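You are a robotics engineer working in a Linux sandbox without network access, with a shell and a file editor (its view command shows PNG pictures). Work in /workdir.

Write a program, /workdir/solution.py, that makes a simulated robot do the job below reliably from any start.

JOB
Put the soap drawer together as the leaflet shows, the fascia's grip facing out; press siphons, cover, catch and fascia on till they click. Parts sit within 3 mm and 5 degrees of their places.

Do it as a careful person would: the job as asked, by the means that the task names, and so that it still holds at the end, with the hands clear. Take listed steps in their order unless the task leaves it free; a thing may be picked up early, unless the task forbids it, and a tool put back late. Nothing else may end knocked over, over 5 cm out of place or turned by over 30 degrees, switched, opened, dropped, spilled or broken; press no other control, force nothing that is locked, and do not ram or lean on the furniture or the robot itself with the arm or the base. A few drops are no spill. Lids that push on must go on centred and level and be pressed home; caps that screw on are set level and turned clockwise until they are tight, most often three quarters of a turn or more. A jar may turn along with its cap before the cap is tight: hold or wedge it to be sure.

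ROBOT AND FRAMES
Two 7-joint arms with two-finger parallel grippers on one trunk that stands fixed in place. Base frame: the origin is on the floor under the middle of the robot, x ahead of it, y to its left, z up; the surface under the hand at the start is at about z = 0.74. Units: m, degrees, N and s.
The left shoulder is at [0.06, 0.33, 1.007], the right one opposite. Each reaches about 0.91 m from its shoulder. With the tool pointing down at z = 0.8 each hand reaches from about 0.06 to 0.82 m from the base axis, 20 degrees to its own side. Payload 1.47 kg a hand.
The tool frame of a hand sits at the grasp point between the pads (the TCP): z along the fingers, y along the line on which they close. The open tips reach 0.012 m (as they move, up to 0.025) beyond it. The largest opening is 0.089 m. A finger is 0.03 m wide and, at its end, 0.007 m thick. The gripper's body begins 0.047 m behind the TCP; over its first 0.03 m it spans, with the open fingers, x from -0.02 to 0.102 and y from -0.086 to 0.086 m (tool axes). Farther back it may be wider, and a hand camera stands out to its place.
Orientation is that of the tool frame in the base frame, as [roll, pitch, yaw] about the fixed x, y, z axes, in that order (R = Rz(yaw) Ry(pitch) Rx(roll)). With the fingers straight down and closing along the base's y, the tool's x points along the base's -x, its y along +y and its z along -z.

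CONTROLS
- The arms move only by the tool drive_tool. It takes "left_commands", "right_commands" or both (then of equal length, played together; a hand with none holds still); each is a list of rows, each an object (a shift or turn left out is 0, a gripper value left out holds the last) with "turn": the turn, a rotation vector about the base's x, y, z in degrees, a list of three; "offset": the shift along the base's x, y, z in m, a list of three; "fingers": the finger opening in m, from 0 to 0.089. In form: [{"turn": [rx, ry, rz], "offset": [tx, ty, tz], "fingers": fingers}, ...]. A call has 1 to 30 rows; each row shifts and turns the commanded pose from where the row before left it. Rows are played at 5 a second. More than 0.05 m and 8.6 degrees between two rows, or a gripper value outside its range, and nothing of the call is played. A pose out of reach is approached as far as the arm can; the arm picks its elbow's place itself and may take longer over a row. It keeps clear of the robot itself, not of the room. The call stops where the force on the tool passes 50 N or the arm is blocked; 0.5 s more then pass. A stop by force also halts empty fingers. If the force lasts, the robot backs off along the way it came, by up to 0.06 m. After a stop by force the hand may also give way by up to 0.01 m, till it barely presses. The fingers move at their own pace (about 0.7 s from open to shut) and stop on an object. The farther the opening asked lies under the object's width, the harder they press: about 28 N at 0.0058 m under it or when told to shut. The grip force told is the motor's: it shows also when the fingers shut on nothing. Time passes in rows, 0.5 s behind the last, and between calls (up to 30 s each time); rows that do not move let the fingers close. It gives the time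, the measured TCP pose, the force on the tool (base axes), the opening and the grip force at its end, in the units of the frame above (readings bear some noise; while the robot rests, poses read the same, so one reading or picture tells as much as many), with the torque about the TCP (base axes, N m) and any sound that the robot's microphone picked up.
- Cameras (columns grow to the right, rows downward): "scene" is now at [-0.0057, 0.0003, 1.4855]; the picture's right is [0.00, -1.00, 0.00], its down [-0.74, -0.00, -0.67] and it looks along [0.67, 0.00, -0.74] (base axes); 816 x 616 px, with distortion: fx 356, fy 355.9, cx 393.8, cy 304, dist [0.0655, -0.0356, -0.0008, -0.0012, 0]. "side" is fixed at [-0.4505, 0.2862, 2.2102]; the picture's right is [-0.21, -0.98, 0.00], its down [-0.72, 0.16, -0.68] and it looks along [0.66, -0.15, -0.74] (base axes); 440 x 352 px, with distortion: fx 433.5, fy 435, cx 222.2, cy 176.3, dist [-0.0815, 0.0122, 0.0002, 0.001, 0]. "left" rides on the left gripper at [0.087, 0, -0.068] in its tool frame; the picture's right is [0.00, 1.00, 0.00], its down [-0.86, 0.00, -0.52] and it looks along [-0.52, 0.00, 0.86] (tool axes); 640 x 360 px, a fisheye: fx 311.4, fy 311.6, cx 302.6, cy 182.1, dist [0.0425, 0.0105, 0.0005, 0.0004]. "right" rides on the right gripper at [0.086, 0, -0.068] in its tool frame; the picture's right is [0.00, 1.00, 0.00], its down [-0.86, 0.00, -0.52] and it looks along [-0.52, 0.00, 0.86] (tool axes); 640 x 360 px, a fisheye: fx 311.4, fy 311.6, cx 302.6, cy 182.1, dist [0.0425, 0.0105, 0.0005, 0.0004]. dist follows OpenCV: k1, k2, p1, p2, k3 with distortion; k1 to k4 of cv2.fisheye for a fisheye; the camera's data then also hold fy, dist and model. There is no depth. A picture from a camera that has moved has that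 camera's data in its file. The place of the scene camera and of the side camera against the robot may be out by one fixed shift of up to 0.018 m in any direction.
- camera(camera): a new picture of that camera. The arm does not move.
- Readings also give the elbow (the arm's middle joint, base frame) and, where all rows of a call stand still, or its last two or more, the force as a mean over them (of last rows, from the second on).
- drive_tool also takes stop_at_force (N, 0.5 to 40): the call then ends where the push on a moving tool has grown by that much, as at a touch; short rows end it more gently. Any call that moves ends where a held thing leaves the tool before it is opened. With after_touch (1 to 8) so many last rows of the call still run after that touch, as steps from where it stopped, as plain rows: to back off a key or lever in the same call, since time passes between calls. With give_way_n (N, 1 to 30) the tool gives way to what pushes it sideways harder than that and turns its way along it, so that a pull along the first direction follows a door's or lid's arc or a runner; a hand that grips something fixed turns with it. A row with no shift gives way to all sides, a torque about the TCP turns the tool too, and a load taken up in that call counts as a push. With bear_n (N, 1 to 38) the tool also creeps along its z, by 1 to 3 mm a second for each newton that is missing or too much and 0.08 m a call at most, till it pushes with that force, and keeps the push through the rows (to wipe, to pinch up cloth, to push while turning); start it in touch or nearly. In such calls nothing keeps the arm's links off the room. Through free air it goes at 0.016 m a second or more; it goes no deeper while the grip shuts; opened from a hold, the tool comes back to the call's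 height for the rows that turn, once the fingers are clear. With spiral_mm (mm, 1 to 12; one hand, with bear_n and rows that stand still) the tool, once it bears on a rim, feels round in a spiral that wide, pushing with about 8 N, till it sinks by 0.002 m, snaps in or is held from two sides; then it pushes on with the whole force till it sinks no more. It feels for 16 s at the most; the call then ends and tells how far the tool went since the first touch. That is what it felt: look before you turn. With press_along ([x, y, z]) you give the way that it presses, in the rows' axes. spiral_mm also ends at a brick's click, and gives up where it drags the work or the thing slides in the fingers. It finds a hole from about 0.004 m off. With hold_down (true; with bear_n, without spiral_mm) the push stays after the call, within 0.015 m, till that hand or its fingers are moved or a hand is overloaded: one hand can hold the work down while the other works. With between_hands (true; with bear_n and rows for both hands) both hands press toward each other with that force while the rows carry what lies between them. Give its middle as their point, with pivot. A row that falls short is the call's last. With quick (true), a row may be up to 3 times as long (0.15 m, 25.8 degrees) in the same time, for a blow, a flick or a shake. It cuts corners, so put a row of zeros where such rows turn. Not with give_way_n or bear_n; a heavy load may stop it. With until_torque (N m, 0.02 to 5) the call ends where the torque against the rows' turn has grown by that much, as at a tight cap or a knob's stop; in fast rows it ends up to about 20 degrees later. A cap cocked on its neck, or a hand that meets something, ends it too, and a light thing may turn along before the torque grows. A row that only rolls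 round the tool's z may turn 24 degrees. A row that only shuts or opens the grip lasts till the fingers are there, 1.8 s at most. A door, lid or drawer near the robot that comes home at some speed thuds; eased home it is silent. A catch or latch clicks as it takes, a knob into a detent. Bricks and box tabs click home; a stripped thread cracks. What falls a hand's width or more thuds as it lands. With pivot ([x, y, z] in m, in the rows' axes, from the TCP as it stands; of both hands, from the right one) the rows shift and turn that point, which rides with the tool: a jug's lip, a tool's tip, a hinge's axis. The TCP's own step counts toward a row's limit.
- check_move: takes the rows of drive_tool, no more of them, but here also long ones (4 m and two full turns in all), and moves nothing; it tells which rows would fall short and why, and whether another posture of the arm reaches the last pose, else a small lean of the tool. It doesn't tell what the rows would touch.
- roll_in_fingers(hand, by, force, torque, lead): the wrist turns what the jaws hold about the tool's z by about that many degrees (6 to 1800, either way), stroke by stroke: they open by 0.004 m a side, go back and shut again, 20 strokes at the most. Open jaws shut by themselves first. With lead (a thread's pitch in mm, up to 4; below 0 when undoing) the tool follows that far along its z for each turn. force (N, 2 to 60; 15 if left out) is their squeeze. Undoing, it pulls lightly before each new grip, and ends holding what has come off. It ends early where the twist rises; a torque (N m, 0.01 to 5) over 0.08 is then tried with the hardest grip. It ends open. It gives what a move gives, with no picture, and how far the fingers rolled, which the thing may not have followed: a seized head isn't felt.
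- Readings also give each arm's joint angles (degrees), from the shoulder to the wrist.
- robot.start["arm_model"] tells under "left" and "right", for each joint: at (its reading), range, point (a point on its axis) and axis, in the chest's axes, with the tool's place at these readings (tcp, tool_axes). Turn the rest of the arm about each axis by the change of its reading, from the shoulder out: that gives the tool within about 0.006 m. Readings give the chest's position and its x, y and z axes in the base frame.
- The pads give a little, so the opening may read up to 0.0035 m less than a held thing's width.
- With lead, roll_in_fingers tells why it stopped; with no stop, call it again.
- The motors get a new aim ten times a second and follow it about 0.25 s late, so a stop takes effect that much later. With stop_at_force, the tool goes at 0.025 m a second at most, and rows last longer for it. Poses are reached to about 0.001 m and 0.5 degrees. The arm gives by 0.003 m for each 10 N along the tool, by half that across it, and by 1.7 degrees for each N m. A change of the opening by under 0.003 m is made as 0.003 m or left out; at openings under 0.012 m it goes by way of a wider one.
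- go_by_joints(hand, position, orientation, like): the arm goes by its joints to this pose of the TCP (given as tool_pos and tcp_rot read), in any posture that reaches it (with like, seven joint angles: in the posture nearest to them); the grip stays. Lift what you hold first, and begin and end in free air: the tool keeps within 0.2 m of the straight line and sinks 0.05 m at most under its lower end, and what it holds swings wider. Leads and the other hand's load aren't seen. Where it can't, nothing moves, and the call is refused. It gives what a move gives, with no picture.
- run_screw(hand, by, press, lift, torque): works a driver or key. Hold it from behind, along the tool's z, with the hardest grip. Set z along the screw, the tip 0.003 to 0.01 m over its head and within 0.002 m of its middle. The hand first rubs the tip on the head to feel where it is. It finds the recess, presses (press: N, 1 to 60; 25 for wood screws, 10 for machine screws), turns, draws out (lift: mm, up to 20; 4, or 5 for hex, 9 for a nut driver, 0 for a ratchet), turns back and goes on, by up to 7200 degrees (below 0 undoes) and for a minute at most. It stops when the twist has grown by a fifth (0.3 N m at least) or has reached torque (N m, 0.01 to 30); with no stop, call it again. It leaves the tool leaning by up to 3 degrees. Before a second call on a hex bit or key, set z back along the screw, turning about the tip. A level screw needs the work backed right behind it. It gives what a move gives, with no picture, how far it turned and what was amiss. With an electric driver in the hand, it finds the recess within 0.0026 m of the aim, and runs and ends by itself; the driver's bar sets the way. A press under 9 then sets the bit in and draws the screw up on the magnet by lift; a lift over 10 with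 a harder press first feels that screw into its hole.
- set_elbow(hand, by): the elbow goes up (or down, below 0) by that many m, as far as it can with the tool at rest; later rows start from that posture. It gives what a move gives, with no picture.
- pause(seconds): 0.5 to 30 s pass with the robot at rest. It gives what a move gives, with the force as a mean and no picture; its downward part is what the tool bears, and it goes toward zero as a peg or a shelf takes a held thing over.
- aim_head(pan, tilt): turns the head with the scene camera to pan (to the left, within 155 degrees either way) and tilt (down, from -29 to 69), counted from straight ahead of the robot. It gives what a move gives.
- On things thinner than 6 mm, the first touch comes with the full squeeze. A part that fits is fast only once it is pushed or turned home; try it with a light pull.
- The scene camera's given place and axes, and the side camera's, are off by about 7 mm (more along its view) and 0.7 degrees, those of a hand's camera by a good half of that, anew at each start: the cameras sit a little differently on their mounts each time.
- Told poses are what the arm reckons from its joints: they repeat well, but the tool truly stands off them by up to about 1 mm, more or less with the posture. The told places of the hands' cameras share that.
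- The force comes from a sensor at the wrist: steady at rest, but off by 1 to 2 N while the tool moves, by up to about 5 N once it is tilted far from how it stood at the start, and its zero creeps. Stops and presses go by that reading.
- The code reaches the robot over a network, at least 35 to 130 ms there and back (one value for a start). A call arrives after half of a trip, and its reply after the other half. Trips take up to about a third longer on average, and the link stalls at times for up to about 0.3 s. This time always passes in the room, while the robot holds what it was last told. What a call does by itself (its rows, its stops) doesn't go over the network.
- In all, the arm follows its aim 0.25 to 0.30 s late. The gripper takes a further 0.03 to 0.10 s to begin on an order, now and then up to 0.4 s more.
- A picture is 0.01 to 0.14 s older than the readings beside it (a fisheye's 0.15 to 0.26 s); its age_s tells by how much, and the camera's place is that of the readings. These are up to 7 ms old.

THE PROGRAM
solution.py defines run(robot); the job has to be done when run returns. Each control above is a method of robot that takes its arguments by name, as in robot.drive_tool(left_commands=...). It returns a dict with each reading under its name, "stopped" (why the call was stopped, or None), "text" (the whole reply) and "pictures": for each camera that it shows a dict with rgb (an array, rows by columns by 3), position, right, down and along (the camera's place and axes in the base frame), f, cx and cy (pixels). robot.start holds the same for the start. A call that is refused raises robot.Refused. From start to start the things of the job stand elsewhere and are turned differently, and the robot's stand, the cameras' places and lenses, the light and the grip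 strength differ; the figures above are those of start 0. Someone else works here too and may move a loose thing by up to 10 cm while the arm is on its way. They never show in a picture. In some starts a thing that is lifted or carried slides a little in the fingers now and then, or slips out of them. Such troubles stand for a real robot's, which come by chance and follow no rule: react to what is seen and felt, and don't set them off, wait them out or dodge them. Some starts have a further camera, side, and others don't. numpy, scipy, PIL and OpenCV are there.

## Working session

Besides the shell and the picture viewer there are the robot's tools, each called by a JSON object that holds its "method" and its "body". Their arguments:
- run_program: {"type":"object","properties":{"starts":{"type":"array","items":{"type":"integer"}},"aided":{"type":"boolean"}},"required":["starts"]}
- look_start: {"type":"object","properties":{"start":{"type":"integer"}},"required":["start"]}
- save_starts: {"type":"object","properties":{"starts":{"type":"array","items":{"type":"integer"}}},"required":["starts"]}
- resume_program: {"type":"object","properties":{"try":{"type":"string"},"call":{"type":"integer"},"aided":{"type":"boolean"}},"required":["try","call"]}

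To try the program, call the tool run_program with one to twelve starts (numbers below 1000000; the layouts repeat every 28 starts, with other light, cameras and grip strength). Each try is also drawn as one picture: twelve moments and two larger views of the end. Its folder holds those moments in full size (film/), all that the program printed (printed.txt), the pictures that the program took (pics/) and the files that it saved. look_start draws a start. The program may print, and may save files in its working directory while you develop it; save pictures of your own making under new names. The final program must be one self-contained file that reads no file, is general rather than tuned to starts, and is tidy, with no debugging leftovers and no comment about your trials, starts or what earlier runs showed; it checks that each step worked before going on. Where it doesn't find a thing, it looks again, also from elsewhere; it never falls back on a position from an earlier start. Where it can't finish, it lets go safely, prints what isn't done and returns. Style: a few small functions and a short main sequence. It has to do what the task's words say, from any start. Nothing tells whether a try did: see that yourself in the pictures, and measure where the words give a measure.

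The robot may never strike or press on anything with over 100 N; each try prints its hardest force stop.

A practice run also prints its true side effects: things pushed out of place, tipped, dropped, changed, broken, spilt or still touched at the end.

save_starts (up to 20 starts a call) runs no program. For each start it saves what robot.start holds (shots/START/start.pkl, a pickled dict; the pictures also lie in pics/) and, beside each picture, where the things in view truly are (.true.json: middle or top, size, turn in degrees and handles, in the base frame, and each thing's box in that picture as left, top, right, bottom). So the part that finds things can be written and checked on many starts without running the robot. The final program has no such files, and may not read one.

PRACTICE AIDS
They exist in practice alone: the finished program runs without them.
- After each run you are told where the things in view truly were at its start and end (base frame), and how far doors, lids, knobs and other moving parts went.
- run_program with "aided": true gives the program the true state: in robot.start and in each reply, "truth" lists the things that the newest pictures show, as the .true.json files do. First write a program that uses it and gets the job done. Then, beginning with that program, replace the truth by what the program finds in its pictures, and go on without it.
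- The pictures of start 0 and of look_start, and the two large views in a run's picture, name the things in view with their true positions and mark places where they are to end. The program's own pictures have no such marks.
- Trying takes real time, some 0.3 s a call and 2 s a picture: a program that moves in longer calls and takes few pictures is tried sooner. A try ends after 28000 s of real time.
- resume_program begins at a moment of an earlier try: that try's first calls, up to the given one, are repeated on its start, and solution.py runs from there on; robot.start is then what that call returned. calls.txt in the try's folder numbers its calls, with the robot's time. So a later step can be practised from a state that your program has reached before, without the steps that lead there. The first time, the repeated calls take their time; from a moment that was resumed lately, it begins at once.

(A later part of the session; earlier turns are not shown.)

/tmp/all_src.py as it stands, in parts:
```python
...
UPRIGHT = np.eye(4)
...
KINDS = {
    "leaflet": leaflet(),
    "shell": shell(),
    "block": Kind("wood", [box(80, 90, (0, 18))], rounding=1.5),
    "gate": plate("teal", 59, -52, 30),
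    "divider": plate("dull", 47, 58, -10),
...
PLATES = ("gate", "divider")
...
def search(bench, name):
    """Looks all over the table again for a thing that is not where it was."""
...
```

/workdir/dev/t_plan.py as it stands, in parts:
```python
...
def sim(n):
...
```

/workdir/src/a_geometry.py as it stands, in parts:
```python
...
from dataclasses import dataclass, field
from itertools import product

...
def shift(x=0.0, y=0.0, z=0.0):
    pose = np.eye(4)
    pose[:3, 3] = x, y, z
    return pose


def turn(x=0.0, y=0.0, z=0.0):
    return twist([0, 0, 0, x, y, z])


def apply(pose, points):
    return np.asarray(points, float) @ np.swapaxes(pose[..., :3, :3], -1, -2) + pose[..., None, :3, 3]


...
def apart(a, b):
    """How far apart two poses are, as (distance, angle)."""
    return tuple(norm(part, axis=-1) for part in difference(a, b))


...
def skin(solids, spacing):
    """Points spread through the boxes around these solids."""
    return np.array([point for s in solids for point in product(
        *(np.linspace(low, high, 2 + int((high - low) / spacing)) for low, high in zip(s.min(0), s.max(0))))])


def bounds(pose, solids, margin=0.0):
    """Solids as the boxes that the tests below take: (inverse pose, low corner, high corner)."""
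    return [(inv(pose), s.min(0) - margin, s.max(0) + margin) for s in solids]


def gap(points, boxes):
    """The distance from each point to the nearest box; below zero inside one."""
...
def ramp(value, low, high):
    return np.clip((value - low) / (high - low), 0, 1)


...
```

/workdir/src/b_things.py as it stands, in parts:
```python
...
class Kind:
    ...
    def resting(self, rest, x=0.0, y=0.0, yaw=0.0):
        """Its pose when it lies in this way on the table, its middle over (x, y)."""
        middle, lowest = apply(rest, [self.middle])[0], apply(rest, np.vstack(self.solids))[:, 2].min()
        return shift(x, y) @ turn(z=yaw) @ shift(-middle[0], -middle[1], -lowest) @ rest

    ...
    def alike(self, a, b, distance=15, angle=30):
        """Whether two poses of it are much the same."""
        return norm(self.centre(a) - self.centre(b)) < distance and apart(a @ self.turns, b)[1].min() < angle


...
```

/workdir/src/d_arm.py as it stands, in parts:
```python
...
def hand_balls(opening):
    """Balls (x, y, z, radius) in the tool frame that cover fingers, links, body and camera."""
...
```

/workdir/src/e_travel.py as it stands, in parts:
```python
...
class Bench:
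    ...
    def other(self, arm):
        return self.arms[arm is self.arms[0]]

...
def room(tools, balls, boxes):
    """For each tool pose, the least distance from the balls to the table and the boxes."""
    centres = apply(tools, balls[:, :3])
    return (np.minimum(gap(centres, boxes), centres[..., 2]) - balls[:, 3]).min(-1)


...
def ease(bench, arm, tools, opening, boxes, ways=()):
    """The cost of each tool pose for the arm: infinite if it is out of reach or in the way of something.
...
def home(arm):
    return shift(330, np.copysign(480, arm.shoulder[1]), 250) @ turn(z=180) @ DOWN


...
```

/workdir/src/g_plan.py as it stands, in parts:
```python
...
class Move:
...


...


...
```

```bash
    kind, shots = KINDS["shell"], []
    for _ in range(8):
        shots.append(look(bench, [arm], apply(bench.poses["shell"], [(0, 0, RIM)])[0], 190, novelty(shots)))
        before = bench.poses["shell"]
        if not update(bench, "shell", shots[-1:], around(before[:3, 3], 240)):
            shots.pop()
        elif not kind.alike(before, bench.poses["shell"], 16, 3):
            shots = shots[-1:]
        if len(shots) >= 4 and fit_mount(bench, arm, shots):
            return shots
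    raise Failed(f"the {arm.side} camera could not be calibrated")


def fit_mount(bench, arm, shots):
    """Fits the camera's mount, the shell's pose and a little play for each shot; tells if they agree."""
    rough, cameras = bench.poses["shell"], [shot.camera for shot in shots]

    def unpack(x):
        return twist(x[:6] * (5, 5, 7, 0.5, 0.5, 0.5)), rough @ twist([*x[6:9] * (6, 6, 0.5), 0, 0, 2 * x[9]])

    def place(x, i):
        mount, pose = unpack(x)
        return cameras[i] @ inv(cameras[i] @ mount) @ shift(*0.25 * x[10 + 3 * i:13 + 3 * i]) @ pose

    x, support = fit(KINDS["shell"], shots, place, 10 + 3 * len(shots), [], (14, 10, 7, 5, 3, 3, 1.5, 1.5))
    if support < 0.6 or abs(x).max() > 5:
        return False
    mount, pose = unpack(x)
    arm.mount, arm.table = arm.mount @ mount, arm.table + pose[2, 3]
    bench.poses["shell"] = shift(z=-pose[2, 3]) @ pose
    return True


def get_bearings(bench):
    """Finds the leaflet and the shell, calibrates both cameras on the shell, then finds all the rest."""
    for heading in (90, -90, 150):
        shots = survey(bench, heading)
        take_stock(bench, shots, list(KINDS))
        if "shell" in bench.poses and "leaflet" in bench.poses:
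            for arm in bench.arms[::-1]:
                calibrate(bench, arm)
            return take_stock(bench, shots, loose(bench))
    raise Failed("the shell and the leaflet are not to be seen")
E
cat > src/g_plan.py <<'E'


# ---------------------------------------------------------------- planning

ROUGH = 3.0     # a grasp that costs this much will do to move a part, but not to seat it
RELEASE = 10.0


@dataclass
class Grasp:
    name: str
    tool: np.ndarray        # the tool's pose for the pick
    hold: np.ndarray        # the thing's pose in the tool frame
    width: float
    opening: float
    cost: float


@dataclass
class Move:
    cost: float
    arm: Arm
    grasp: Grasp
    target: np.ndarray


def grasps(name, pose):
    """The ways to grip a resting thing from above: plumb or leaning, and square to it or askew."""
    kind, found = KINDS[name], []
    vertical = np.argmax(abs(pose[2, :3]))
    up = np.eye(3)[vertical] * np.sign(pose[2, vertical])
    for axis, side in product({0, 1, 2} - {vertical}, (1, -1)):
        frame = np.eye(4)
        frame[:3, :3] = np.transpose([np.cross(side * np.eye(3)[axis], up), side * np.eye(3)[axis], up])
        handle = apply(inv(frame), kind.solids[-1])
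        (length, width, height), middle = np.ptp(handle, axis=0), (handle.min(0) + handle.max(0)) / 2
        depth = min(kind.depth if up[2] > 0 else 26, height - min(2.5, height / 5))
        round_about = kind.symmetry > 2 and vertical == 2
        for lean, skew in product((0, 15, -15, 28, -28, 35, -35, 45, -45, 58, -58), (0, 12, -12, 30, -30)):
            for along in (-15, 65, -65) if length > 100 else {0, 3.5 * np.sign(lean) * (length < 30)}:
                tip = middle + (along, 0, height / 2 - depth + 15 * abs(np.sin(np.radians(lean))))
                square = frame @ shift(*tip) @ turn(y=lean) @ DOWN @ shift(z=-tip_depth(min(width, OPEN)))
                tool = pose @ frame @ shift(*tip) @ turn(z=skew) @ inv(frame @ shift(*tip)) @ square
                cost = abs(lean) / 40 + 0.7 * (axis != kind.pinch and not round_about) + ROUGH * (abs(along) > 60)
                cost += (ROUGH + abs(skew) / 20) * (skew != 0 and not round_about)
                opening = min(OPEN, width + 22 + abs(skew) / 2 * (not round_about))
                if width < 76 and depth > 11 * abs(np.sin(np.radians(2 * lean))) * (up[2] > 0):
                    found.append(Grasp(name, tool, inv(square), width, opening, cost))
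    return found


def picks(bench, arm, name, pose, limit):
    """The grasps that the arm can take, the easiest first, with their costs."""
    kind, found = KINDS[name], []
    own = [] if name == "shell" or kind.symmetry > 2 else bounds(pose, kind.solids)
    boxes = bench.boxes(name, margin=2) + own
    options = [grasp for grasp in grasps(name, pose) if grasp.cost < limit]
    for opening in {grasp.opening for grasp in options}:
        group = [grasp for grasp in options if grasp.opening == opening]
        costs = ease(bench, arm, np.array([grasp.tool for grasp in group]), opening, boxes, (backed, lifted))
        found += [(cost + grasp.cost, grasp) for cost, grasp in zip(costs, group) if np.isfinite(cost)]
    return sorted(found, key=lambda pick: pick[0])


def placings(bench, arm, grasp, targets):
    """The cost of setting the held thing down at each of the targets."""
    tools = targets @ inv(grasp.hold)
    costs = ease(bench, arm, tools, grasp.width + RELEASE, bench.boxes(grasp.name, margin=1), (backed, lifted))
    return costs + np.where(room(tools, hand_balls(grasp.width), []) > 1.5, 0, np.inf)


def moves(bench, name, pose, targets, extra=0.0, limit=np.inf):
    """The ways to take a thing from its pose to one of the targets with one hand, the best first."""
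    found = []
    for arm in bench.arms if len(targets) else ():
        useful = 0
        for cost, grasp in picks(bench, arm, name, pose, limit):
            costs = cost + extra + placings(bench, arm, grasp, targets)
            found += [Move(costs[i], arm, grasp, targets[i]) for i in np.argsort(costs)[:4] if np.isfinite(costs[i])]
            useful += np.isfinite(costs.min())
            if useful == 5:
                break
    return sorted(found, key=lambda move: move.cost)


def plan_insert(bench, name, pose):
    kind = KINDS[name]
    found = moves(bench, name, pose, bench.poses["shell"] @ shift(*kind.seat) @ kind.turns, limit=ROUGH)
    return found[0] if found and (pose[2, 2] > 0.9 or name in PLATES) else None


def free_poses(bench, name, poses, margin):
    """Those of the poses at which the thing would keep this far from all others."""
    boxes = bench.boxes(name)
    if name != "shell":
        boxes += bounds(bench.poses["shell"] @ shift(*KINDS["fascia"].seat), KINDS["fascia"].solids)
    points = skin([*KINDS[name].solids, *[KINDS["fascia"].solids[0] + KINDS["fascia"].seat] * (name == "shell")], 30)
    points = np.unique(points * (1, 1, 0), axis=0) if name == "shell" else points
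    return poses[gap(apply(poses, points), boxes).min(1) > margin] if len(poses) else poses


def spots(bench, name, rest):
    """Free poses within easy reach for a thing that rests in this way, and how far each is out of the way."""
    kind = KINDS[name]
    grid = np.array(list(product(range(350, 660, 30), range(-480, 481, 30), [0])), float)
    here = kind.centre(bench.poses.get(name, bench.poses["shell"]))
    reaches = np.array([norm((grid - arm.shoulder)[:, :2], axis=1) for arm in bench.arms])
    costs = norm(grid - here, axis=1) / 500 + ramp(reaches.min(0), 520, 700) + 0.5 * ramp(reaches.max(0), 560, 700)
    costs += 4 * ramp(gap(grid, bench.boxes(name)), 75 + kind.size / 3, 20)
    chosen = []
    while len(chosen) < 12:
        chosen.append((grid[costs.argmin()], costs.min()))
        costs += 3 * ramp(norm(grid - chosen[-1][0], axis=1), 90, 0)
    found = [(free_poses(bench, name, np.array([kind.resting(rest, x, y, yaw) for yaw in range(0, 360, 30)]), 25), cost)
             for (x, y, _), cost in chosen]
    return np.concatenate([poses for poses, _ in found]), np.concatenate([[cost] * len(poses) for poses, cost in found])


def leading_in(bench, name, options):
    """Of these moves, the one that is best together with the insertion after it."""
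    best, least, tried = None, np.inf, []
    for move in options:
        if move.cost < least - 0.7 and len(tried) < 8 and not any(max(apart(move.target, old)) < 1 for old in tried):
            tried.append(move.target)
            then = plan_insert(bench, name, move.target)
            if then and move.cost + then.cost < least:
                best, least = move, move.cost + then.cost
    return best


def plan_standing(bench, name):
    """A move that leaves the part standing where a hand can take it to its seat."""
    return leading_in(bench, name, moves(bench, name, bench.poses[name], *spots(bench, name, UPRIGHT), limit=ROUGH))


def plan_fetch(bench, name):
    """A move that brings a part into easy reach, lying as it usually does."""
    kind, pose = KINDS[name], bench.poses[name]
    rest = UPRIGHT if pose[2, 2] > 0.9 else kind.rests[0]
    found = moves(bench, name, pose, *spots(bench, name, rest))
    if not found and abs(pose[2, 0]) > 0.9:
        found = moves(bench, name, pose, *spots(bench, name, UPRIGHT))
    return found[0] if found else None


def awkwardness(bench, poses):
    """How hard the seats are to reach with the shell at each of these poses."""
    total = 0
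    for name in ORDER:
        if name not in bench.seated:
            seats = apply(poses, [KINDS[name].seat])[:, 0]
            here = bench.poses.get(name, bench.poses["shell"])[:3, 3]
            nearest = min(bench.arms, key=lambda arm: norm(here - arm.shoulder))
            total += np.min([(np.maximum(0, norm((seats - arm.shoulder)[:, :2], axis=1) - 620) / 45) ** 2
                             + (arm is not nearest) * (9 if name in PLATES else 0.3) for arm in bench.arms], 0)
    return total


def plan_shell(bench):
    """A move that makes the seats clearly easier to reach, if there is one."""
    pose = bench.poses["shell"]
    now = awkwardness(bench, pose[None])[0] + 20 * (not len(free_poses(bench, "shell", pose[None], 8)))
    poses = np.array([shift(x, y) @ turn(z=yaw) @ shift(*-pose[:3, 3]) @ pose for x, y, yaw in
                      product(range(410, 700, 25), range(-250, 451, 25), range(-180, 180, 30))])
    distance, angle = apart(poses, pose)
    costs = awkwardness(bench, poses) + distance / 200 + angle / 150
    poses = free_poses(bench, "shell", poses[np.argsort(costs)[:np.sum(costs < now - 2.5)]], 25)[:60]
    distance, angle = apart(poses, pose) if len(poses) else (0, 0)
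    found = len(poses) and moves(bench, "shell", pose, poses, awkwardness(bench, poses) + distance / 200 + angle / 150)
    return found[0] if found else None


def hands_apart(first, second):
    """The gap between the hands of two grasps on one thing."""
    a, b = (hand_balls(grasp.opening) for grasp in (first, second))
    distances = norm(apply(inv(first.hold), a[:, :3])[:, None] - apply(inv(second.hold), b[:, :3]), axis=-1)
    return (distances - a[:, None, 3] - b[:, 3]).min()


def plan_handover(bench, name):
    """One move up to a meeting place, and one by the other hand from there to a standing pose."""
    meetings = np.array([shift(x, y, 190) @ turn(z=yaw) @ turn(x=roll) for x, y, yaw, roll in
                         product((450, 540), (-80, 0, 80), range(0, 360, 30), (35, 55))])
    boxes, options = bench.boxes(name, margin=20), []
    targets, extra = spots(bench, name, UPRIGHT)
    for giver in bench.arms:
        taker = bench.other(giver)
        takes = [(grasp, ease(bench, taker, meetings @ inv(grasp.hold), grasp.opening, boxes, (backed,)))
                 for grasp in grasps(name, UPRIGHT) if grasp.cost < 0.4]
        for cost, first in picks(bench, giver, name, bench.poses[name], np.inf)[:8]:
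            giving = cost + ease(bench, giver, meetings @ inv(first.hold), OPEN, boxes, (backed,))
            for second, taking in takes:
                costs = giving + taking + second.cost
                if np.isfinite(costs.min()) and hands_apart(first, second) > 12:
                    options.append((Move(costs.min(), giver, first, meetings[costs.argmin()]), second))
    for up, second in sorted(options, key=lambda option: option[0].cost)[:4]:
        taker = bench.other(up.arm)
        costs = extra + placings(bench, taker, second, targets)
        down = leading_in(bench, name, [Move(costs[i], taker, second, targets[i]) for i in np.argsort(costs)])
        if down:
            return up, down
    return None


def plan_drag(bench, name):
    """An arm, a tool pose that presses on the top of a far part, and the shift that draws it nearer."""
    kind, pose, options = KINDS[name], bench.poses[name], []
    corners = kind.solids[-1]
    points = apply(pose, skin([kind.middle + (corners - kind.middle) * np.clip(1 - 28 / np.ptp(corners, axis=0), 0, 1)], 25))
    points[:, 2] = apply(pose, corners)[:, 2].max()
    boxes = bench.boxes(name, margin=4)
    for arm, swerve, length in product(bench.arms, (0, 30, -30, 60, -60), (110, 70)):
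        ahead = np.degrees(np.arctan2(*(kind.centre(pose) - arm.shoulder)[1::-1]))
        pull = turn(z=ahead + swerve) @ shift(-length) @ turn(z=-ahead - swerve)
        swept = np.vstack([apply(step, skin(kind.solids, 20)) for step in line(pose, pull @ pose)[1:]])
        if gap(swept, boxes).min() > 0:
            tools = np.array([shift(*point) @ turn(z=ahead) @ turn(y=-lean) @ turn(z=heading) @ DOWN @ shift(z=-25)
                              for point, lean, heading in product(np.unique(points.round(), axis=0), (25, 40, 52), (90, -90))])
            costs = ease(bench, arm, tools, 0, boxes, (backed, lambda poses: pull @ poses))
            costs += abs(swerve) / 40 + 40 / length
            options.append((costs.min(), arm, tools[costs.argmin()], pull))
    best = min(options, key=lambda option: option[0], default=[np.inf])
    return best[1:] if np.isfinite(best[0]) else None
E
cat > dev/t_plan.py <<'E'
from off import *
def true_poses(n):
    T=truth_of(n); P={}
    for name,tn in TN.items():
        k=KINDS[name]
        if name=='block': continue
        o=T[tn]; x,y=np.array(o['centre'][:2])*1000; yaw=o['yaw']
        if name=='shell': P[name]=shift(x,y)@turn(z=yaw)@shift(0,12,0)
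        elif name in PLATES: P[name]=shift(x,y,4)@turn(z=yaw)
        elif 'siphon' in name: P[name]=k.resting(ON_FRONT,x,y,yaw+90)
        else: P[name]=k.resting(k.rests[0],x,y,yaw)
    P['block']=shift(*(P['gate'][:3,3]+P['divider'][:3,3])/2-(0,0,4))@turn(z=T['liquid gate']['yaw'])
    P['leaflet']={10:shift(790,-130)@turn(z=-103),12:shift(780,-130)@turn(z=-90)}.get(n,shift(860,-30)@turn(z=-90))
    return P
def lean(T): return np.degrees(np.arccos(-T[2,2]))
def show(m): return '%s c%.1f lean %.0f>%.0f w%.0f g%.1f at(%.0f,%.0f)'%(m.arm.side[0],m.cost,lean(m.grasp.tool),lean(m.target@inv(m.grasp.hold)),m.grasp.width,m.grasp.cost,*m.target[:2,3])
def sim(n):
    b=Bench(FakeRobot(start_of(n))); b.poses=true_poses(n); t=time.time(); out=[]
    m=plan_shell(b)
    if m: out.append('SHELL '+show(m)+' %.1f>%.1f'%(awkwardness(b,b.poses['shell'][None])[0],awkwardness(b,m.target[None])[0])); b.poses['shell']=m.target
    else: out.append('shell stays %.1f'%awkwardness(b,b.poses['shell'][None])[0])
    for name in ORDER:
        o=name+':'
        for k in range(5):
            m=plan_insert(b,name,b.poses[name])
            if m:
                o+=' INS '+show(m); b.seated[name]=inv(b.poses['shell'])@m.target; del b.poses[name]; break
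            if name=='fascia' and b.poses[name][2,2]<0.5:
                h=plan_handover(b,name)
                if h: o+=' HAND '+show(h[0])+' / '+show(h[1]); b.poses[name]=h[1].target; continue
            elif (m:=plan_standing(b,name)): o+=' STAND '+show(m); b.poses[name]=m.target; continue
            if (m:=plan_fetch(b,name)): o+=' FETCH '+show(m); b.poses[name]=m.target; continue
            if (d:=plan_drag(b,name)): o+=' DRAG %s %.0f'%(d[0].side[0],lean(d[1])); b.poses[name]=d[2]@b.poses[name]; continue
            o+=' !!!STUCK'; break
        else: o+=' !!!LOOP'
        out.append(o)
    return out,time.time()-t
if __name__=='__main__':
    for n in eval(sys.argv[1]):
        o,t=sim(n); print(n,'%.0fs'%t,*o,sep='\n  ',flush=True)
E
cd dev; python3 - "[0,1,12]" < t_plan.py
```

```text
0
  31s
  SHELL l c1.2 lean 0>0 w3 g0.0 at(485,50) 17.4>0.0
  green siphon: STAND r c2.2 lean 28>62 w24 g0.7 at(560,-210) INS r c0.4 lean nan>0 w24 g0.0 at(443,55)
  blue siphon: FETCH r c1.1 lean 0>nan w20 g0.0 at(389,-166) STAND r c2.2 lean 28>62 w20 g0.7 at(440,-150) INS r c0.4 lean 0>0 w20 g0.0 at(537,58)
  divider: INS l c0.7 lean 0>0 w28 g0.0 at(493,108)
  gate: INS l c0.7 lean 0>0 w28 g0.0 at(457,-3)
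  cover: INS r c0.7 lean 0>0 w12 g0.0 at(538,58)
  catch: FETCH r c1.2 lean nan>nan w24 g0.0 at(476,-131) FETCH r c0.8 lean nan>nan w24 g0.0 at(446,-131) FETCH r c0.8 lean nan>nan w24 g0.0 at(446,-131) FETCH r c0.8 lean nan>nan w24 g0.0 at(446,-131) FETCH r c0.8 lean nan>nan w24 g0.0 at(446,-131) !!!LOOP
  fascia: HAND l c11.5 lean 37>48 w72 g9.1 at(450,-80) / r c1.5 lean 0>0 w22 g0.0 at(350,270) INS r c0.7 lean 0>0 w22 g0.0 at(607,54)
1
  21s
  SHELL l c2.5 lean 15>15 w3 g0.4 at(410,175) 26.0>0.1
  green siphon: STAND r c2.6 lean 28>62 w24 g0.7 at(470,-60) INS l c0.3 lean 0>0 w24 g0.0 at(426,136)
  blue siphon: FETCH l c1.7 lean 0>0 w20 g0.0 at(560,468) FETCH l c1.3 lean 0>0 w20 g0.0 at(560,468) FETCH l c1.3 lean 0>0 w20 g0.0 at(560,468) FETCH l c1.3 lean 0>0 w20 g0.0 at(560,468) FETCH l c1.3 lean 0>0 w20 g0.0 at(560,468) !!!LOOP
  divider: INS l c0.8 lean 0>0 w28 g0.0 at(355,155)
  gate: INS l c0.7 lean 0>0 w28 g0.0 at(470,175)
  cover: INS r c0.6 lean 0>0 w12 g0.0 at(378,218)
  catch: STAND l c2.0 lean 28>62 w24 g0.7 at(380,-60) INS l c0.6 lean 0>0 w24 g0.0 at(452,90)
  fascia: HAND l c4.6 lean 35>48 w72 g1.6 at(450,-80) / r c1.4 lean 15>15 w22 g0.4 at(500,-60) INS r c0.6 lean 0>0 w22 g0.0 at(349,281)
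12
  17s
  shell stays 0.0
  green siphon: STAND l c2.5 lean 28>62 w24 g0.7 at(350,-210) INS l c0.5 lean 0>0 w24 g0.0 at(398,-1)
  blue siphon: STAND l c4.7 lean 58>32 w20 g1.4 at(410,180) INS l c0.4 lean 0>0 w20 g0.0 at(491,9)
  divider: INS l c0.8 lean 0>0 w28 g0.0 at(444,56)
  gate: INS l c0.8 lean 0>0 w28 g0.0 at(416,-57)
  cover: INS r c0.8 lean 0>0 w12 g0.0 at(493,9)
  catch: STAND r c2.8 lean 28>62 w24 g0.7 at(560,-180) INS r c0.5 lean nan>0 w24 g0.0 at(345,-6)
  fascia: HAND l c2.4 lean 15>56 w72 g1.1 at(450,80) / r c1.2 lean 15>15 w22 g0.4 at(410,240) INS l c0.6 lean 0>0 w22 g0.0 at(561,10)<stdin>:15: RuntimeWarning: invalid value encountered in arccos
```

```bash
cd /workdir; python3 - <<'E'
p='src/g_plan.py'; s=open(p).read()
a=s.index('def picks('); b=s.index('def free_poses(')
s=s[:a]+'''def picks(bench, arm, name, pose, goal=None, limit=np.inf):
    """The grasps that the arm can take, the easiest first, with their costs.

    If a goal is given, only those count that keep the hand off the table there.
    """
    kind, found = KINDS[name], []
    own = [] if name == "shell" or kind.symmetry > 2 else bounds(pose, kind.solids)
    boxes = bench.boxes(name, margin=2) + own
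    options = [grasp for grasp in grasps(name, pose) if grasp.cost < limit
               and (goal is None or room(goal @ inv(grasp.hold), hand_balls(grasp.width), []) > 1.5)]
    for opening in {grasp.opening for grasp in options}:
        group = [grasp for grasp in options if grasp.opening == opening]
        costs = ease(bench, arm, np.array([grasp.tool for grasp in group]), opening, boxes, (backed, lifted))
        found += [(cost + grasp.cost, grasp) for cost, grasp in zip(costs, group) if np.isfinite(cost)]
    return sorted(found, key=lambda pick: pick[0])


def placings(bench, arm, grasp, targets, extra):
    """The moves that set a held thing down at the targets; `extra` is added to their costs."""
    boxes = bench.boxes(grasp.name, margin=1)
    costs = extra + ease(bench, arm, targets @ inv(grasp.hold), grasp.width + RELEASE, boxes, (backed, lifted))
    return [Move(cost, arm, grasp, target) for cost, target in zip(costs, targets) if np.isfinite(cost)]


def moves(bench, name, pose, targets, extra=0.0, limit=np.inf):
    """The ways to take a thing from its pose to one of the targets with one hand, the best first."""
    found = []
    for arm in bench.arms if len(targets) else ():
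        options = (placings(bench, arm, grasp, targets, cost + extra)
                   for cost, grasp in picks(bench, arm, name, pose, targets[0], limit))
        found += [move for group in islice(filter(None, options), 3) for move in group]
    return sorted(found, key=lambda move: move.cost)


def plan_insert(bench, name, pose):
    kind = KINDS[name]
    if pose[2, 2] < 0.9 and name not in PLATES:
        return None
    found = moves(bench, name, pose, bench.poses["shell"] @ shift(*kind.seat) @ kind.turns, limit=ROUGH)
    return found[0] if found else None


'''+s[b:]
a=s.index('def leading_in('); b=s.index('def awkwardness(')
s=s[:a]+'''def next_cost(bench, name, pose):
    """What the step costs that takes a part on from this pose: to its seat, or up on its feet."""
    if pose[2, 2] > 0.9 or name in PLATES:
        move = plan_insert(bench, name, pose)
        return move.cost if move else np.inf
    goal = None if name == "fascia" else UPRIGHT
    return min((cost for arm in bench.arms for cost, _ in picks(bench, arm, name, pose, goal, ROUGH)), default=np.inf)


def best_onward(bench, name, options):
    """Of these moves, the one that is best together with the step after it."""
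    tried = []
    for move in sorted(options, key=lambda move: move.cost):
        if len(tried) < 30 and sum(np.isfinite(cost) for cost, _ in tried) < 5:
            if not any(KINDS[name].alike(move.target, old.target, 5, 5) for _, old in tried):
                tried.append((move.cost + next_cost(bench, name, move.target), move))
    cost, move = min(tried, key=lambda pair: pair[0], default=(np.inf, None))
    return move if np.isfinite(cost) else None


def plan_transfer(bench, name, rest):
    """A move that leaves a part resting in this way, within easy reach."""
    pose = bench.poses[name]
    limit = ROUGH if rest[2, 2] - pose[2, 2] > 0.5 else np.inf
    return best_onward(bench, name, moves(bench, name, pose, *spots(bench, name, rest), limit))


'''+s[b:]
s=s.replace('''        costs = extra + placings(bench, taker, second, targets)
        down = leading_in(bench, name, [Move(costs[i], taker, second, targets[i]) for i in np.argsort(costs)])
''','''        down = best_onward(bench, name, placings(bench, taker, second, targets, extra))
''').replace('''        taker = bench.other(up.arm)
        down = best_onward(bench, name, placings(bench, taker,''','''        down = best_onward(bench, name, placings(bench, bench.other(up.arm),''')
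s=s.replace("picks(bench, giver, name, bench.poses[name], np.inf)[:8]","picks(bench, giver, name, bench.poses[name])[:8]")
s=s.replace('''        for lean, skew in product((0, 15, -15, 28, -28, 35, -35, 45, -45, 58, -58), (0, 12, -12, 30, -30)):
''','''        skews = (0, 14, -14, 30, -30) if kind.size < 150 else (0,)
        for lean, skew in product((0, 15, -15, 28, -28, 35, -35, 45, -45, 58, -58), skews):
''')
s=s.replace("ROUGH * (abs(along) > 60)","(abs(along) > 60) * (ROUGH if up[2] > 0 else 0.5)")
a=s.index('def free_poses('); b=s.index('def spots(')
s=s[:a]+'''def leeway(bench, name, poses):
    """How far a thing at each of these poses is from all others, with room kept for the fascia."""
    kept = [KINDS["fascia"].solids[0] + KINDS["fascia"].seat]
    boxes = bench.boxes(name) + ([] if name == "shell" else bounds(bench.poses["shell"], kept))
    return gap(apply(poses, skin(KINDS[name].solids + kept * (name == "shell"), 30)), boxes).min(-1)


'''+s[b:]
s=s.replace('''    found = [(free_poses(bench, name, np.array([kind.resting(rest, x, y, yaw) for yaw in range(0, 360, 30)]), 25), cost)
             for (x, y, _), cost in chosen]
    return np.concatenate([poses for poses, _ in found]), np.concatenate([[cost] * len(poses) for poses, cost in found])
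''','''    poses = np.array([kind.resting(rest, x, y, yaw) for (x, y, _), _ in chosen for yaw in range(0, 360, 30)])
    free = leeway(bench, name, poses) > 25
    return poses[free], np.repeat([cost for _, cost in chosen], 12)[free]
''')
a=s.index('def plan_shell('); b=s.index('def hands_apart(')
s=s[:a]+'''def plan_shell(bench):
    """A move that makes the seats clearly easier to reach, if there is one."""
    pose = bench.poses["shell"]
    now = awkwardness(bench, pose[None])[0] + 20 * (leeway(bench, "shell", pose) < 8)
    poses = np.array([shift(x, y) @ turn(z=yaw) @ shift(*-pose[:3, 3]) @ pose for x, y, yaw in
                      product(range(420, 700, 30), range(-240, 421, 30), range(-180, 180, 30))])
    distance, angle = apart(poses, pose)
    costs = awkwardness(bench, poses) + distance / 200 + angle / 150
    for i in np.flatnonzero(costs < now - 2):
        free = leeway(bench, "shell", poses[i])
        costs[i] += ramp(free, 90, 25) if free > 25 else np.inf
    best = [i for i in np.argsort(costs)[:60] if costs[i] < now - 2]
    found = moves(bench, "shell", pose, poses[best], costs[best])
    return found[0] if found else None


'''+s[b:]
open(p,'w').write(s)
p='src/a_geometry.py'; s=open(p).read()
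s=s.replace("from itertools import product","from itertools import islice, product")
open(p,'w').write(s)
p='src/e_travel.py'; s=open(p).read()
s=s.replace("np.copysign(480,","np.copysign(560,")
open(p,'w').write(s)
p='dev/t_plan.py'; s=open(p).read()
s=s.replace("np.arccos(-T[2,2])","np.arccos(min(1,-T[2,2]))")
s=s.replace("plan_standing(b,name)","plan_transfer(b,name,UPRIGHT)").replace("(m:=plan_fetch(b,name))","(m:=plan_transfer(b,name,KINDS[name].rests[0]))")
s=s.replace("o,t=sim(n); print(n,'%.0fs'%t,*o,sep='\\n  ',flush=True)","""o,t=sim(n)
        if len(sys.argv)>2: o=[x for x in o if any(k in x for k in('SHELL','shell','FETCH','DRAG','!!!','HAND')) or __import__('re').search(r'c([3-9]|\\d\\d)\\.',x)]
        print(n,'%.0fs'%t,*o,sep='\\n  ',flush=True)""")
open(p,'w').write(s)
E
cd dev; export OMP_NUM_THREADS=1 OPENBLAS_NUM_THREADS=1; (python3 - "range(0,14)" q < t_plan.py > /tmp/p0.txt 2>&1 &  python3 - "range(14,28)" q < t_plan.py > /tmp/p1.txt 2>&1; wait); cat /tmp/p0.txt /tmp/p1.txt | cut -c1-230
```

```text
0
  38s
  SHELL l c1.7 lean 0>0 w3 g0.0 at(480,60) 17.4>0.0
  blue siphon: FETCH r c1.0 lean 0>0 w20 g0.0 at(419,-136) STAND r c2.0 lean 28>62 w20 g0.7 at(410,-120) INS r c0.3 lean 0>0 w20 g0.0 at(532,68)
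  fascia: DRAG l 25 HAND l c2.0 lean 3>35 w72 g1.2 at(450,-80) / r c1.5 lean 0>0 w22 g0.0 at(440,-180) INS l c0.6 lean 0>0 w22 g0.0 at(602,64)
1
  34s
  SHELL l c3.7 lean 15>15 w3 g0.4 at(420,210) 26.0>0.3
  blue siphon: FETCH l c1.7 lean 0>0 w20 g0.0 at(551,466) STAND l c2.2 lean 28>62 w20 g0.7 at(560,450) INS l c0.5 lean 0>0 w20 g0.0 at(389,252)
  fascia: HAND l c3.0 lean 28>60 w72 g1.9 at(540,80) / r c1.3 lean 0>0 w22 g0.0 at(470,-60) INS r c1.1 lean 15>15 w22 g0.4 at(359,316)
2
  39s
  SHELL l c3.5 lean 15>15 w3 g0.4 at(420,330) 22.2>0.6
  blue siphon: FETCH r c1.2 lean 0>0 w20 g0.0 at(359,-106) STAND r c2.0 lean 28>62 w20 g0.7 at(350,-90) INS r c0.9 lean 15>15 w20 g0.4 at(369,320)
  fascia: HAND l c2.0 lean 3>55 w72 g1.2 at(450,80) / r c0.5 lean 0>0 w22 g0.0 at(470,60) INS r c1.0 lean 15>15 w22 g0.4 at(298,321)
3
  21s
  shell stays 0.2
  fascia: HAND l c2.4 lean 15>56 w72 g1.6 at(540,0) / r c1.4 lean 0>0 w22 g0.0 at(380,-120) INS l c0.4 lean 0>0 w22 g0.0 at(616,23)
4
  28s
  shell stays 0.4
  green siphon: FETCH r c1.3 lean 0>0 w24 g0.0 at(516,-279) STAND r c2.6 lean 28>62 w24 g0.7 at(500,-270) INS r c0.4 lean 0>0 w24 g0.0 at(488,-83)
  blue siphon: FETCH l c1.6 lean 0>0 w20 g0.0 at(389,136) STAND l c2.1 lean 35>55 w20 g0.9 at(380,120) INS r c0.3 lean 0>0 w20 g0.0 at(532,0)
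  catch: FETCH r c1.7 lean 0>0 w24 g0.0 at(571,-276) STAND r c2.5 lean 28>62 w24 g0.7 at(560,-270) INS r c0.6 lean 0>0 w24 g0.0 at(463,-130)
  fascia: HAND r c3.0 lean 28>60 w72 g1.9 at(450,80) / l c1.0 lean 0>0 w22 g0.0 at(350,120) INS l c0.6 lean 0>0 w22 g0.0 at(571,59)
5
  20s
  shell stays 1.7
  fascia: HAND l c2.4 lean 15>38 w72 g1.6 at(540,-80) / r c1.2 lean 0>0 w22 g0.0 at(380,180) INS l c1.0 lean 0>0 w22 g0.0 at(665,31)
6
  29s
  SHELL r c2.7 lean 0>0 w3 g0.0 at(420,120) 14.1>0.0
  blue siphon: FETCH r c1.5 lean 0>0 w37 g0.7 at(419,-44) STAND l c1.8 lean 28>62 w20 g0.7 at(350,-150) INS l c0.3 lean 0>0 w20 g0.0 at(368,119)
  fascia: HAND l c2.9 lean 15>38 w72 g1.6 at(450,0) / r c1.3 lean 0>0 w22 g0.0 at(410,-120) INS r c0.8 lean 0>0 w22 g0.0 at(299,133)
7
  35s
  shell stays 0.0
  green siphon: FETCH r c1.5 lean 0>0 w24 g0.0 at(424,159) STAND l c2.1 lean 28>62 w24 g0.7 at(440,150) INS l c0.4 lean 0>0 w24 g0.0 at(475,-56)
  fascia: DRAG l 25 HAND l c2.3 lean 3>55 w72 g1.2 at(450,80) / r c1.1 lean 0>0 w22 g0.0 at(410,210) INS r c0.6 lean 0>0 w22 g0.0 at(323,6)
8
  38s
  SHELL l c3.5 lean 0>0 w3 g0.0 at(420,-120) 26.0>0.3
  green siphon: FETCH r c1.4 lean 0>0 w24 g0.0 at(396,81) STAND r c1.7 lean 28>62 w24 g0.7 at(380,90) INS l c0.4 lean 0>0 w24 g0.0 at(385,-96)
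  catch: FETCH r c0.9 lean 0>0 w24 g0.0 at(487,30) STAND l c2.1 lean 28>62 w24 g0.7 at(470,60) INS r c0.7 lean 0>0 w24 g0.0 at(338,-72)
  fascia: HAND r c2.0 lean 3>55 w72 g1.2 at(450,-80) / l c0.4 lean 0>0 w22 g0.0 at(350,150) INS r c0.7 lean 0>0 w22 g0.0 at(529,-175)
9
  26s
  shell stays 1.4
  blue siphon: FETCH l c1.4 lean 0>0 w20 g0.0 at(368,60) STAND r c2.1 lean 28>62 w20 g0.7 at(350,-30) INS r c0.3 lean 0>0 w20 g0.0 at(525,79)
  fascia: HAND l c2.8 lean 3>35 w72 g1.2 at(450,-80) / r c1.2 lean 0>0 w22 g0.0 at(350,-120) INS l c0.5 lean 0>0 w22 g0.0 at(455,84)
10
  33s
  shell stays 0.0
  green siphon: FETCH r c0.9 lean 0>0 w24 g0.0 at(456,-99) STAND r c1.8 lean 28>62 w24 g0.7 at(440,-90) INS l c0.4 lean 0>0 w24 g0.0 at(407,133)
  blue siphon: STAND l c3.3 lean 35>55 w20 g0.9 at(560,300) INS l c0.3 lean 0>0 w20 g0.0 at(490,90)
  fascia: HAND l c2.2 lean 3>55 w72 g1.2 at(450,80) / r c1.2 lean 0>0 w22 g0.0 at(380,-120) INS l c0.5 lean 0>0 w22 g0.0 at(550,53)
11
  19s
  shell stays 0.5
  fascia: HAND l c2.9 lean 15>38 w72 g1.6 at(540,-80) / r c1.3 lean 0>0 w22 g0.0 at(350,180) INS l c0.7 lean 0>0 w22 g0.0 at(517,-167)
12
  22s
  shell stays 0.0
  blue siphon: STAND l c4.7 lean 58>32 w20 g1.4 at(410,180) INS l c0.4 lean 0>0 w20 g0.0 at(491,9)
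  fascia: HAND l c2.1 lean 3>35 w72 g1.2 at(450,-80) / r c1.2 lean 0>0 w22 g0.0 at(410,240) INS r c0.5 lean 0>0 w22 g0.0 at(561,10)
13
  24s
  SHELL l c1.1 lean 0>0 w3 g0.0 at(480,30) 5.9>0.0
  blue siphon: FETCH l c2.7 lean 28>28 w20 g0.7 at(366,-171) STAND l c2.0 lean 35>55 w20 g0.9 at(350,-180) INS l c0.4 lean 0>0 w20 g0.0 at(475,82)
  fascia: HAND l c2.1 lean 3>55 w72 g1.2 at(450,80) / r c1.6 lean 0>0 w22 g0.0 at(560,-240) INS r c0.7 lean 0>0 w22 g0.0 at(482,152)
14
  32s
  SHELL l c4.6 lean 15>15 w3 g0.4 at(570,390) 15.9>0.9
  cover: INS r c5.5 lean 45>45 w40 g1.8 at(521,412)
  fascia: HAND l c2.8 lean 28>60 w72 g1.9 at(540,80) / r c1.1 lean 0>0 w22 g0.0 at(470,-30) INS l c0.5 lean 0>0 w22 g0.0 at(464,451)
15
  46s
  SHELL l c3.0 lean 0>0 w3 g0.0 at(600,90) 14.2>0.8
  green siphon: FETCH r c1.0 lean 0>0 w24 g0.0 at(410,138) STAND l c2.0 lean 28>62 w24 g0.7 at(410,120) INS l c0.5 lean 0>0 w24 g0.0 at(626,123)
  blue siphon: FETCH l c2.7 lean 35>35 w20 g0.9 at(396,-21) STAND l c2.0 lean 28>62 w20 g0.7 at(350,-120) INS r c0.3 lean 0>0 w20 g0.0 at(579,42)
  catch: FETCH r c0.9 lean 0>0 w24 g0.0 at(446,-101) STAND r c1.8 lean 28>62 w24 g0.7 at(440,-90) INS l c0.8 lean 0>0 w24 g0.0 at(653,169)
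  fascia: DRAG l 25 HAND l c2.8 lean 15>56 w72 g1.6 at(540,-80) / r c1.1 lean 0>0 w22 g0.0 at(350,150) INS r c0.4 lean 0>0 w22 g0.0 at(539,-16)
16
  34s
  shell stays 1.3
  green siphon: FETCH r c1.7 lean 0>0 w24 g0.0 at(560,-372) STAND r c2.3 lean 35>55 w24 g0.9 at(560,-390) INS r c0.4 lean 0>0 w24 g0.0 at(502,-63)
  blue siphon: FETCH r c2.5 lean 28>28 w20 g0.7 at(394,129) STAND r c1.9 lean 28>62 w20 g0.7 at(410,120) INS l c0.3 lean 0>0 w20 g0.0 at(595,-72)
  catch: FETCH r c1.5 lean 0>0 w24 g0.0 at(560,-257) STAND r c2.6 lean 28>62 w24 g0.7 at(560,-450) INS r c0.6 lean 0>0 w24 g0.0 at(449,-59)
  fascia: !!!STUCK
17
  22s
  SHELL l c0.9 lean 0>0 w3 g0.0 at(480,60) 7.5>0.0
  blue siphon: FETCH l c1.7 lean 0>0 w20 g0.0 at(396,-81) STAND l c2.0 lean 28>62 w20 g0.7 at(350,-180) INS l c0.3 lean 0>0 w20 g0.0 at(529,43)
  catch: STAND r c3.4 lean 28>62 w24 g0.7 at(500,-150) INS r c0.5 lean 0>0 w24 g0.0 at(397,107)
  fascia: !!!STUCK
18
  35s
  shell stays 0.3
  green siphon: FETCH l c3.2 lean 28>28 w37 g1.4 at(341,16) STAND l c2.2 lean 28>62 w24 g0.7 at(350,0) INS r c0.4 lean 0>0 w24 g0.0 at(526,78)
  blue siphon: FETCH l c1.6 lean 0>0 w20 g0.0 at(366,9) STAND l c2.3 lean 28>62 w20 g0.7 at(350,0) INS l c0.3 lean 0>0 w20 g0.0 at(529,-16)
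  fascia: HAND l c2.0 lean 3>35 w72 g1.2 at(450,-80) / r c0.9 lean 0>0 w22 g0.0 at(350,270) INS r c0.7 lean 0>0 w22 g0.0 at(526,-86)
19
  28s
  shell stays 0.2
  green siphon: FETCH r c1.5 lean 0>0 w24 g0.0 at(362,90) STAND l c2.0 lean 35>55 w24 g0.9 at(380,90) INS r c0.3 lean 0>0 w24 g0.0 at(460,-70)
  fascia: HAND l c2.7 lean 3>35 w72 g1.2 at(450,-80) / r c1.0 lean 0>0 w22 g0.0 at(380,150) INS r c0.5 lean 0>0 w22 g0.0 at(607,2)
20
  27s
  SHELL l c1.4 lean 0>0 w3 g0.0 at(450,120) 4.9>0.0
  fascia: HAND l c3.0 lean 28>60 w72 g1.9 at(540,80) / r c1.4 lean 0>0 w22 g0.0 at(410,-120) INS r c0.6 lean 0>0 w22 g0.0 at(341,175)
21
  33s
  shell stays 0.4
  fascia: DRAG l 25 HAND l c2.5 lean 3>35 w72 g1.2 at(450,-80) / r c1.1 lean 0>0 w22 g0.0 at(470,-60) INS l c0.6 lean 0>0 w22 g0.0 at(662,164)
22
  30s
  SHELL r c2.5 lean 15>15 w3 g0.4 at(450,-90) 32.7>0.0
  fascia: HAND l c2.9 lean 28>60 w72 g1.9 at(540,80) / r c1.2 lean 0>0 w22 g0.0 at(530,120) INS r c0.6 lean 0>0 w22 g0.0 at(340,-37)
23
  31s
  SHELL l c2.0 lean 0>0 w3 g0.0 at(540,0) 4.7>0.2
  blue siphon: FETCH l c0.7 lean 0>0 w20 g0.0 at(380,72) STAND r c2.2 lean 28>62 w20 g0.7 at(380,90) INS r c0.3 lean 0>0 w20 g0.0 at(570,43)
  fascia: HAND l c2.5 lean 15>56 w72 g1.6 at(540,-80) / r c1.2 lean 0>0 w22 g0.0 at(350,150) INS l c0.7 lean 0>0 w22 g0.0 at(622,91)
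24
  28s
  SHELL l c0.8 lean 0>0 w3 g0.0 at(480,0) 4.6>0.0
  blue siphon: FETCH l c1.4 lean 0>0 w20 g0.0 at(560,192) STAND l c2.5 lean 35>55 w20 g0.9 at(560,300) INS l c0.3 lean 0>0 w20 g0.0 at(529,18)
  fascia: !!!STUCK
25
  28s
  SHELL l c1.2 lean 0>0 w3 g0.0 at(540,-30) 3.7>0.0
  green siphon: STAND l c4.0 lean 35>55 w24 g0.9 at(350,-240) INS l c0.4 lean 0>0 w24 g0.0 at(578,-49)
  catch: FETCH r c1.5 lean 0>0 w24 g0.0 at(554,-371) STAND r c2.3 lean 28>62 w24 g0.7 at(560,-360) INS r c0.6 lean 0>0 w24 g0.0 at(628,-67)
  fascia: !!!STUCK
26
  40s
  shell stays 2.9
  green siphon: FETCH r c0.7 lean 0>0 w24 g0.0 at(401,-14) STAND l c1.8 lean 28>62 w24 g0.7 at(410,-30) INS l c0.5 lean 0>0 w24 g0.0 at(599,-56)
  blue siphon: FETCH l c3.2 lean 28>28 w37 g1.4 at(389,104) STAND r c1.9 lean 28>62 w20 g0.7 at(380,120) INS l c0.4 lean 0>0 w20 g0.0 at(580,36)
  fascia: HAND l c2.4 lean 3>35 w72 g1.2 at(450,-80) / r c1.1 lean 0>0 w22 g0.0 at(350,60) INS l c0.6 lean 0>0 w22 g0.0 at(571,106)
27
  28s
  SHELL l c1.6 lean 0>0 w3 g0.0 at(540,0) 15.2>0.1
  fascia: DRAG l 25 HAND l c2.0 lean 3>55 w72 g1.2 at(450,80) / r c1.1 lean 0>0 w22 g0.0 at(350,210) INS r c0.6 lean 0>0 w22 g0.0 at(470,100)
```

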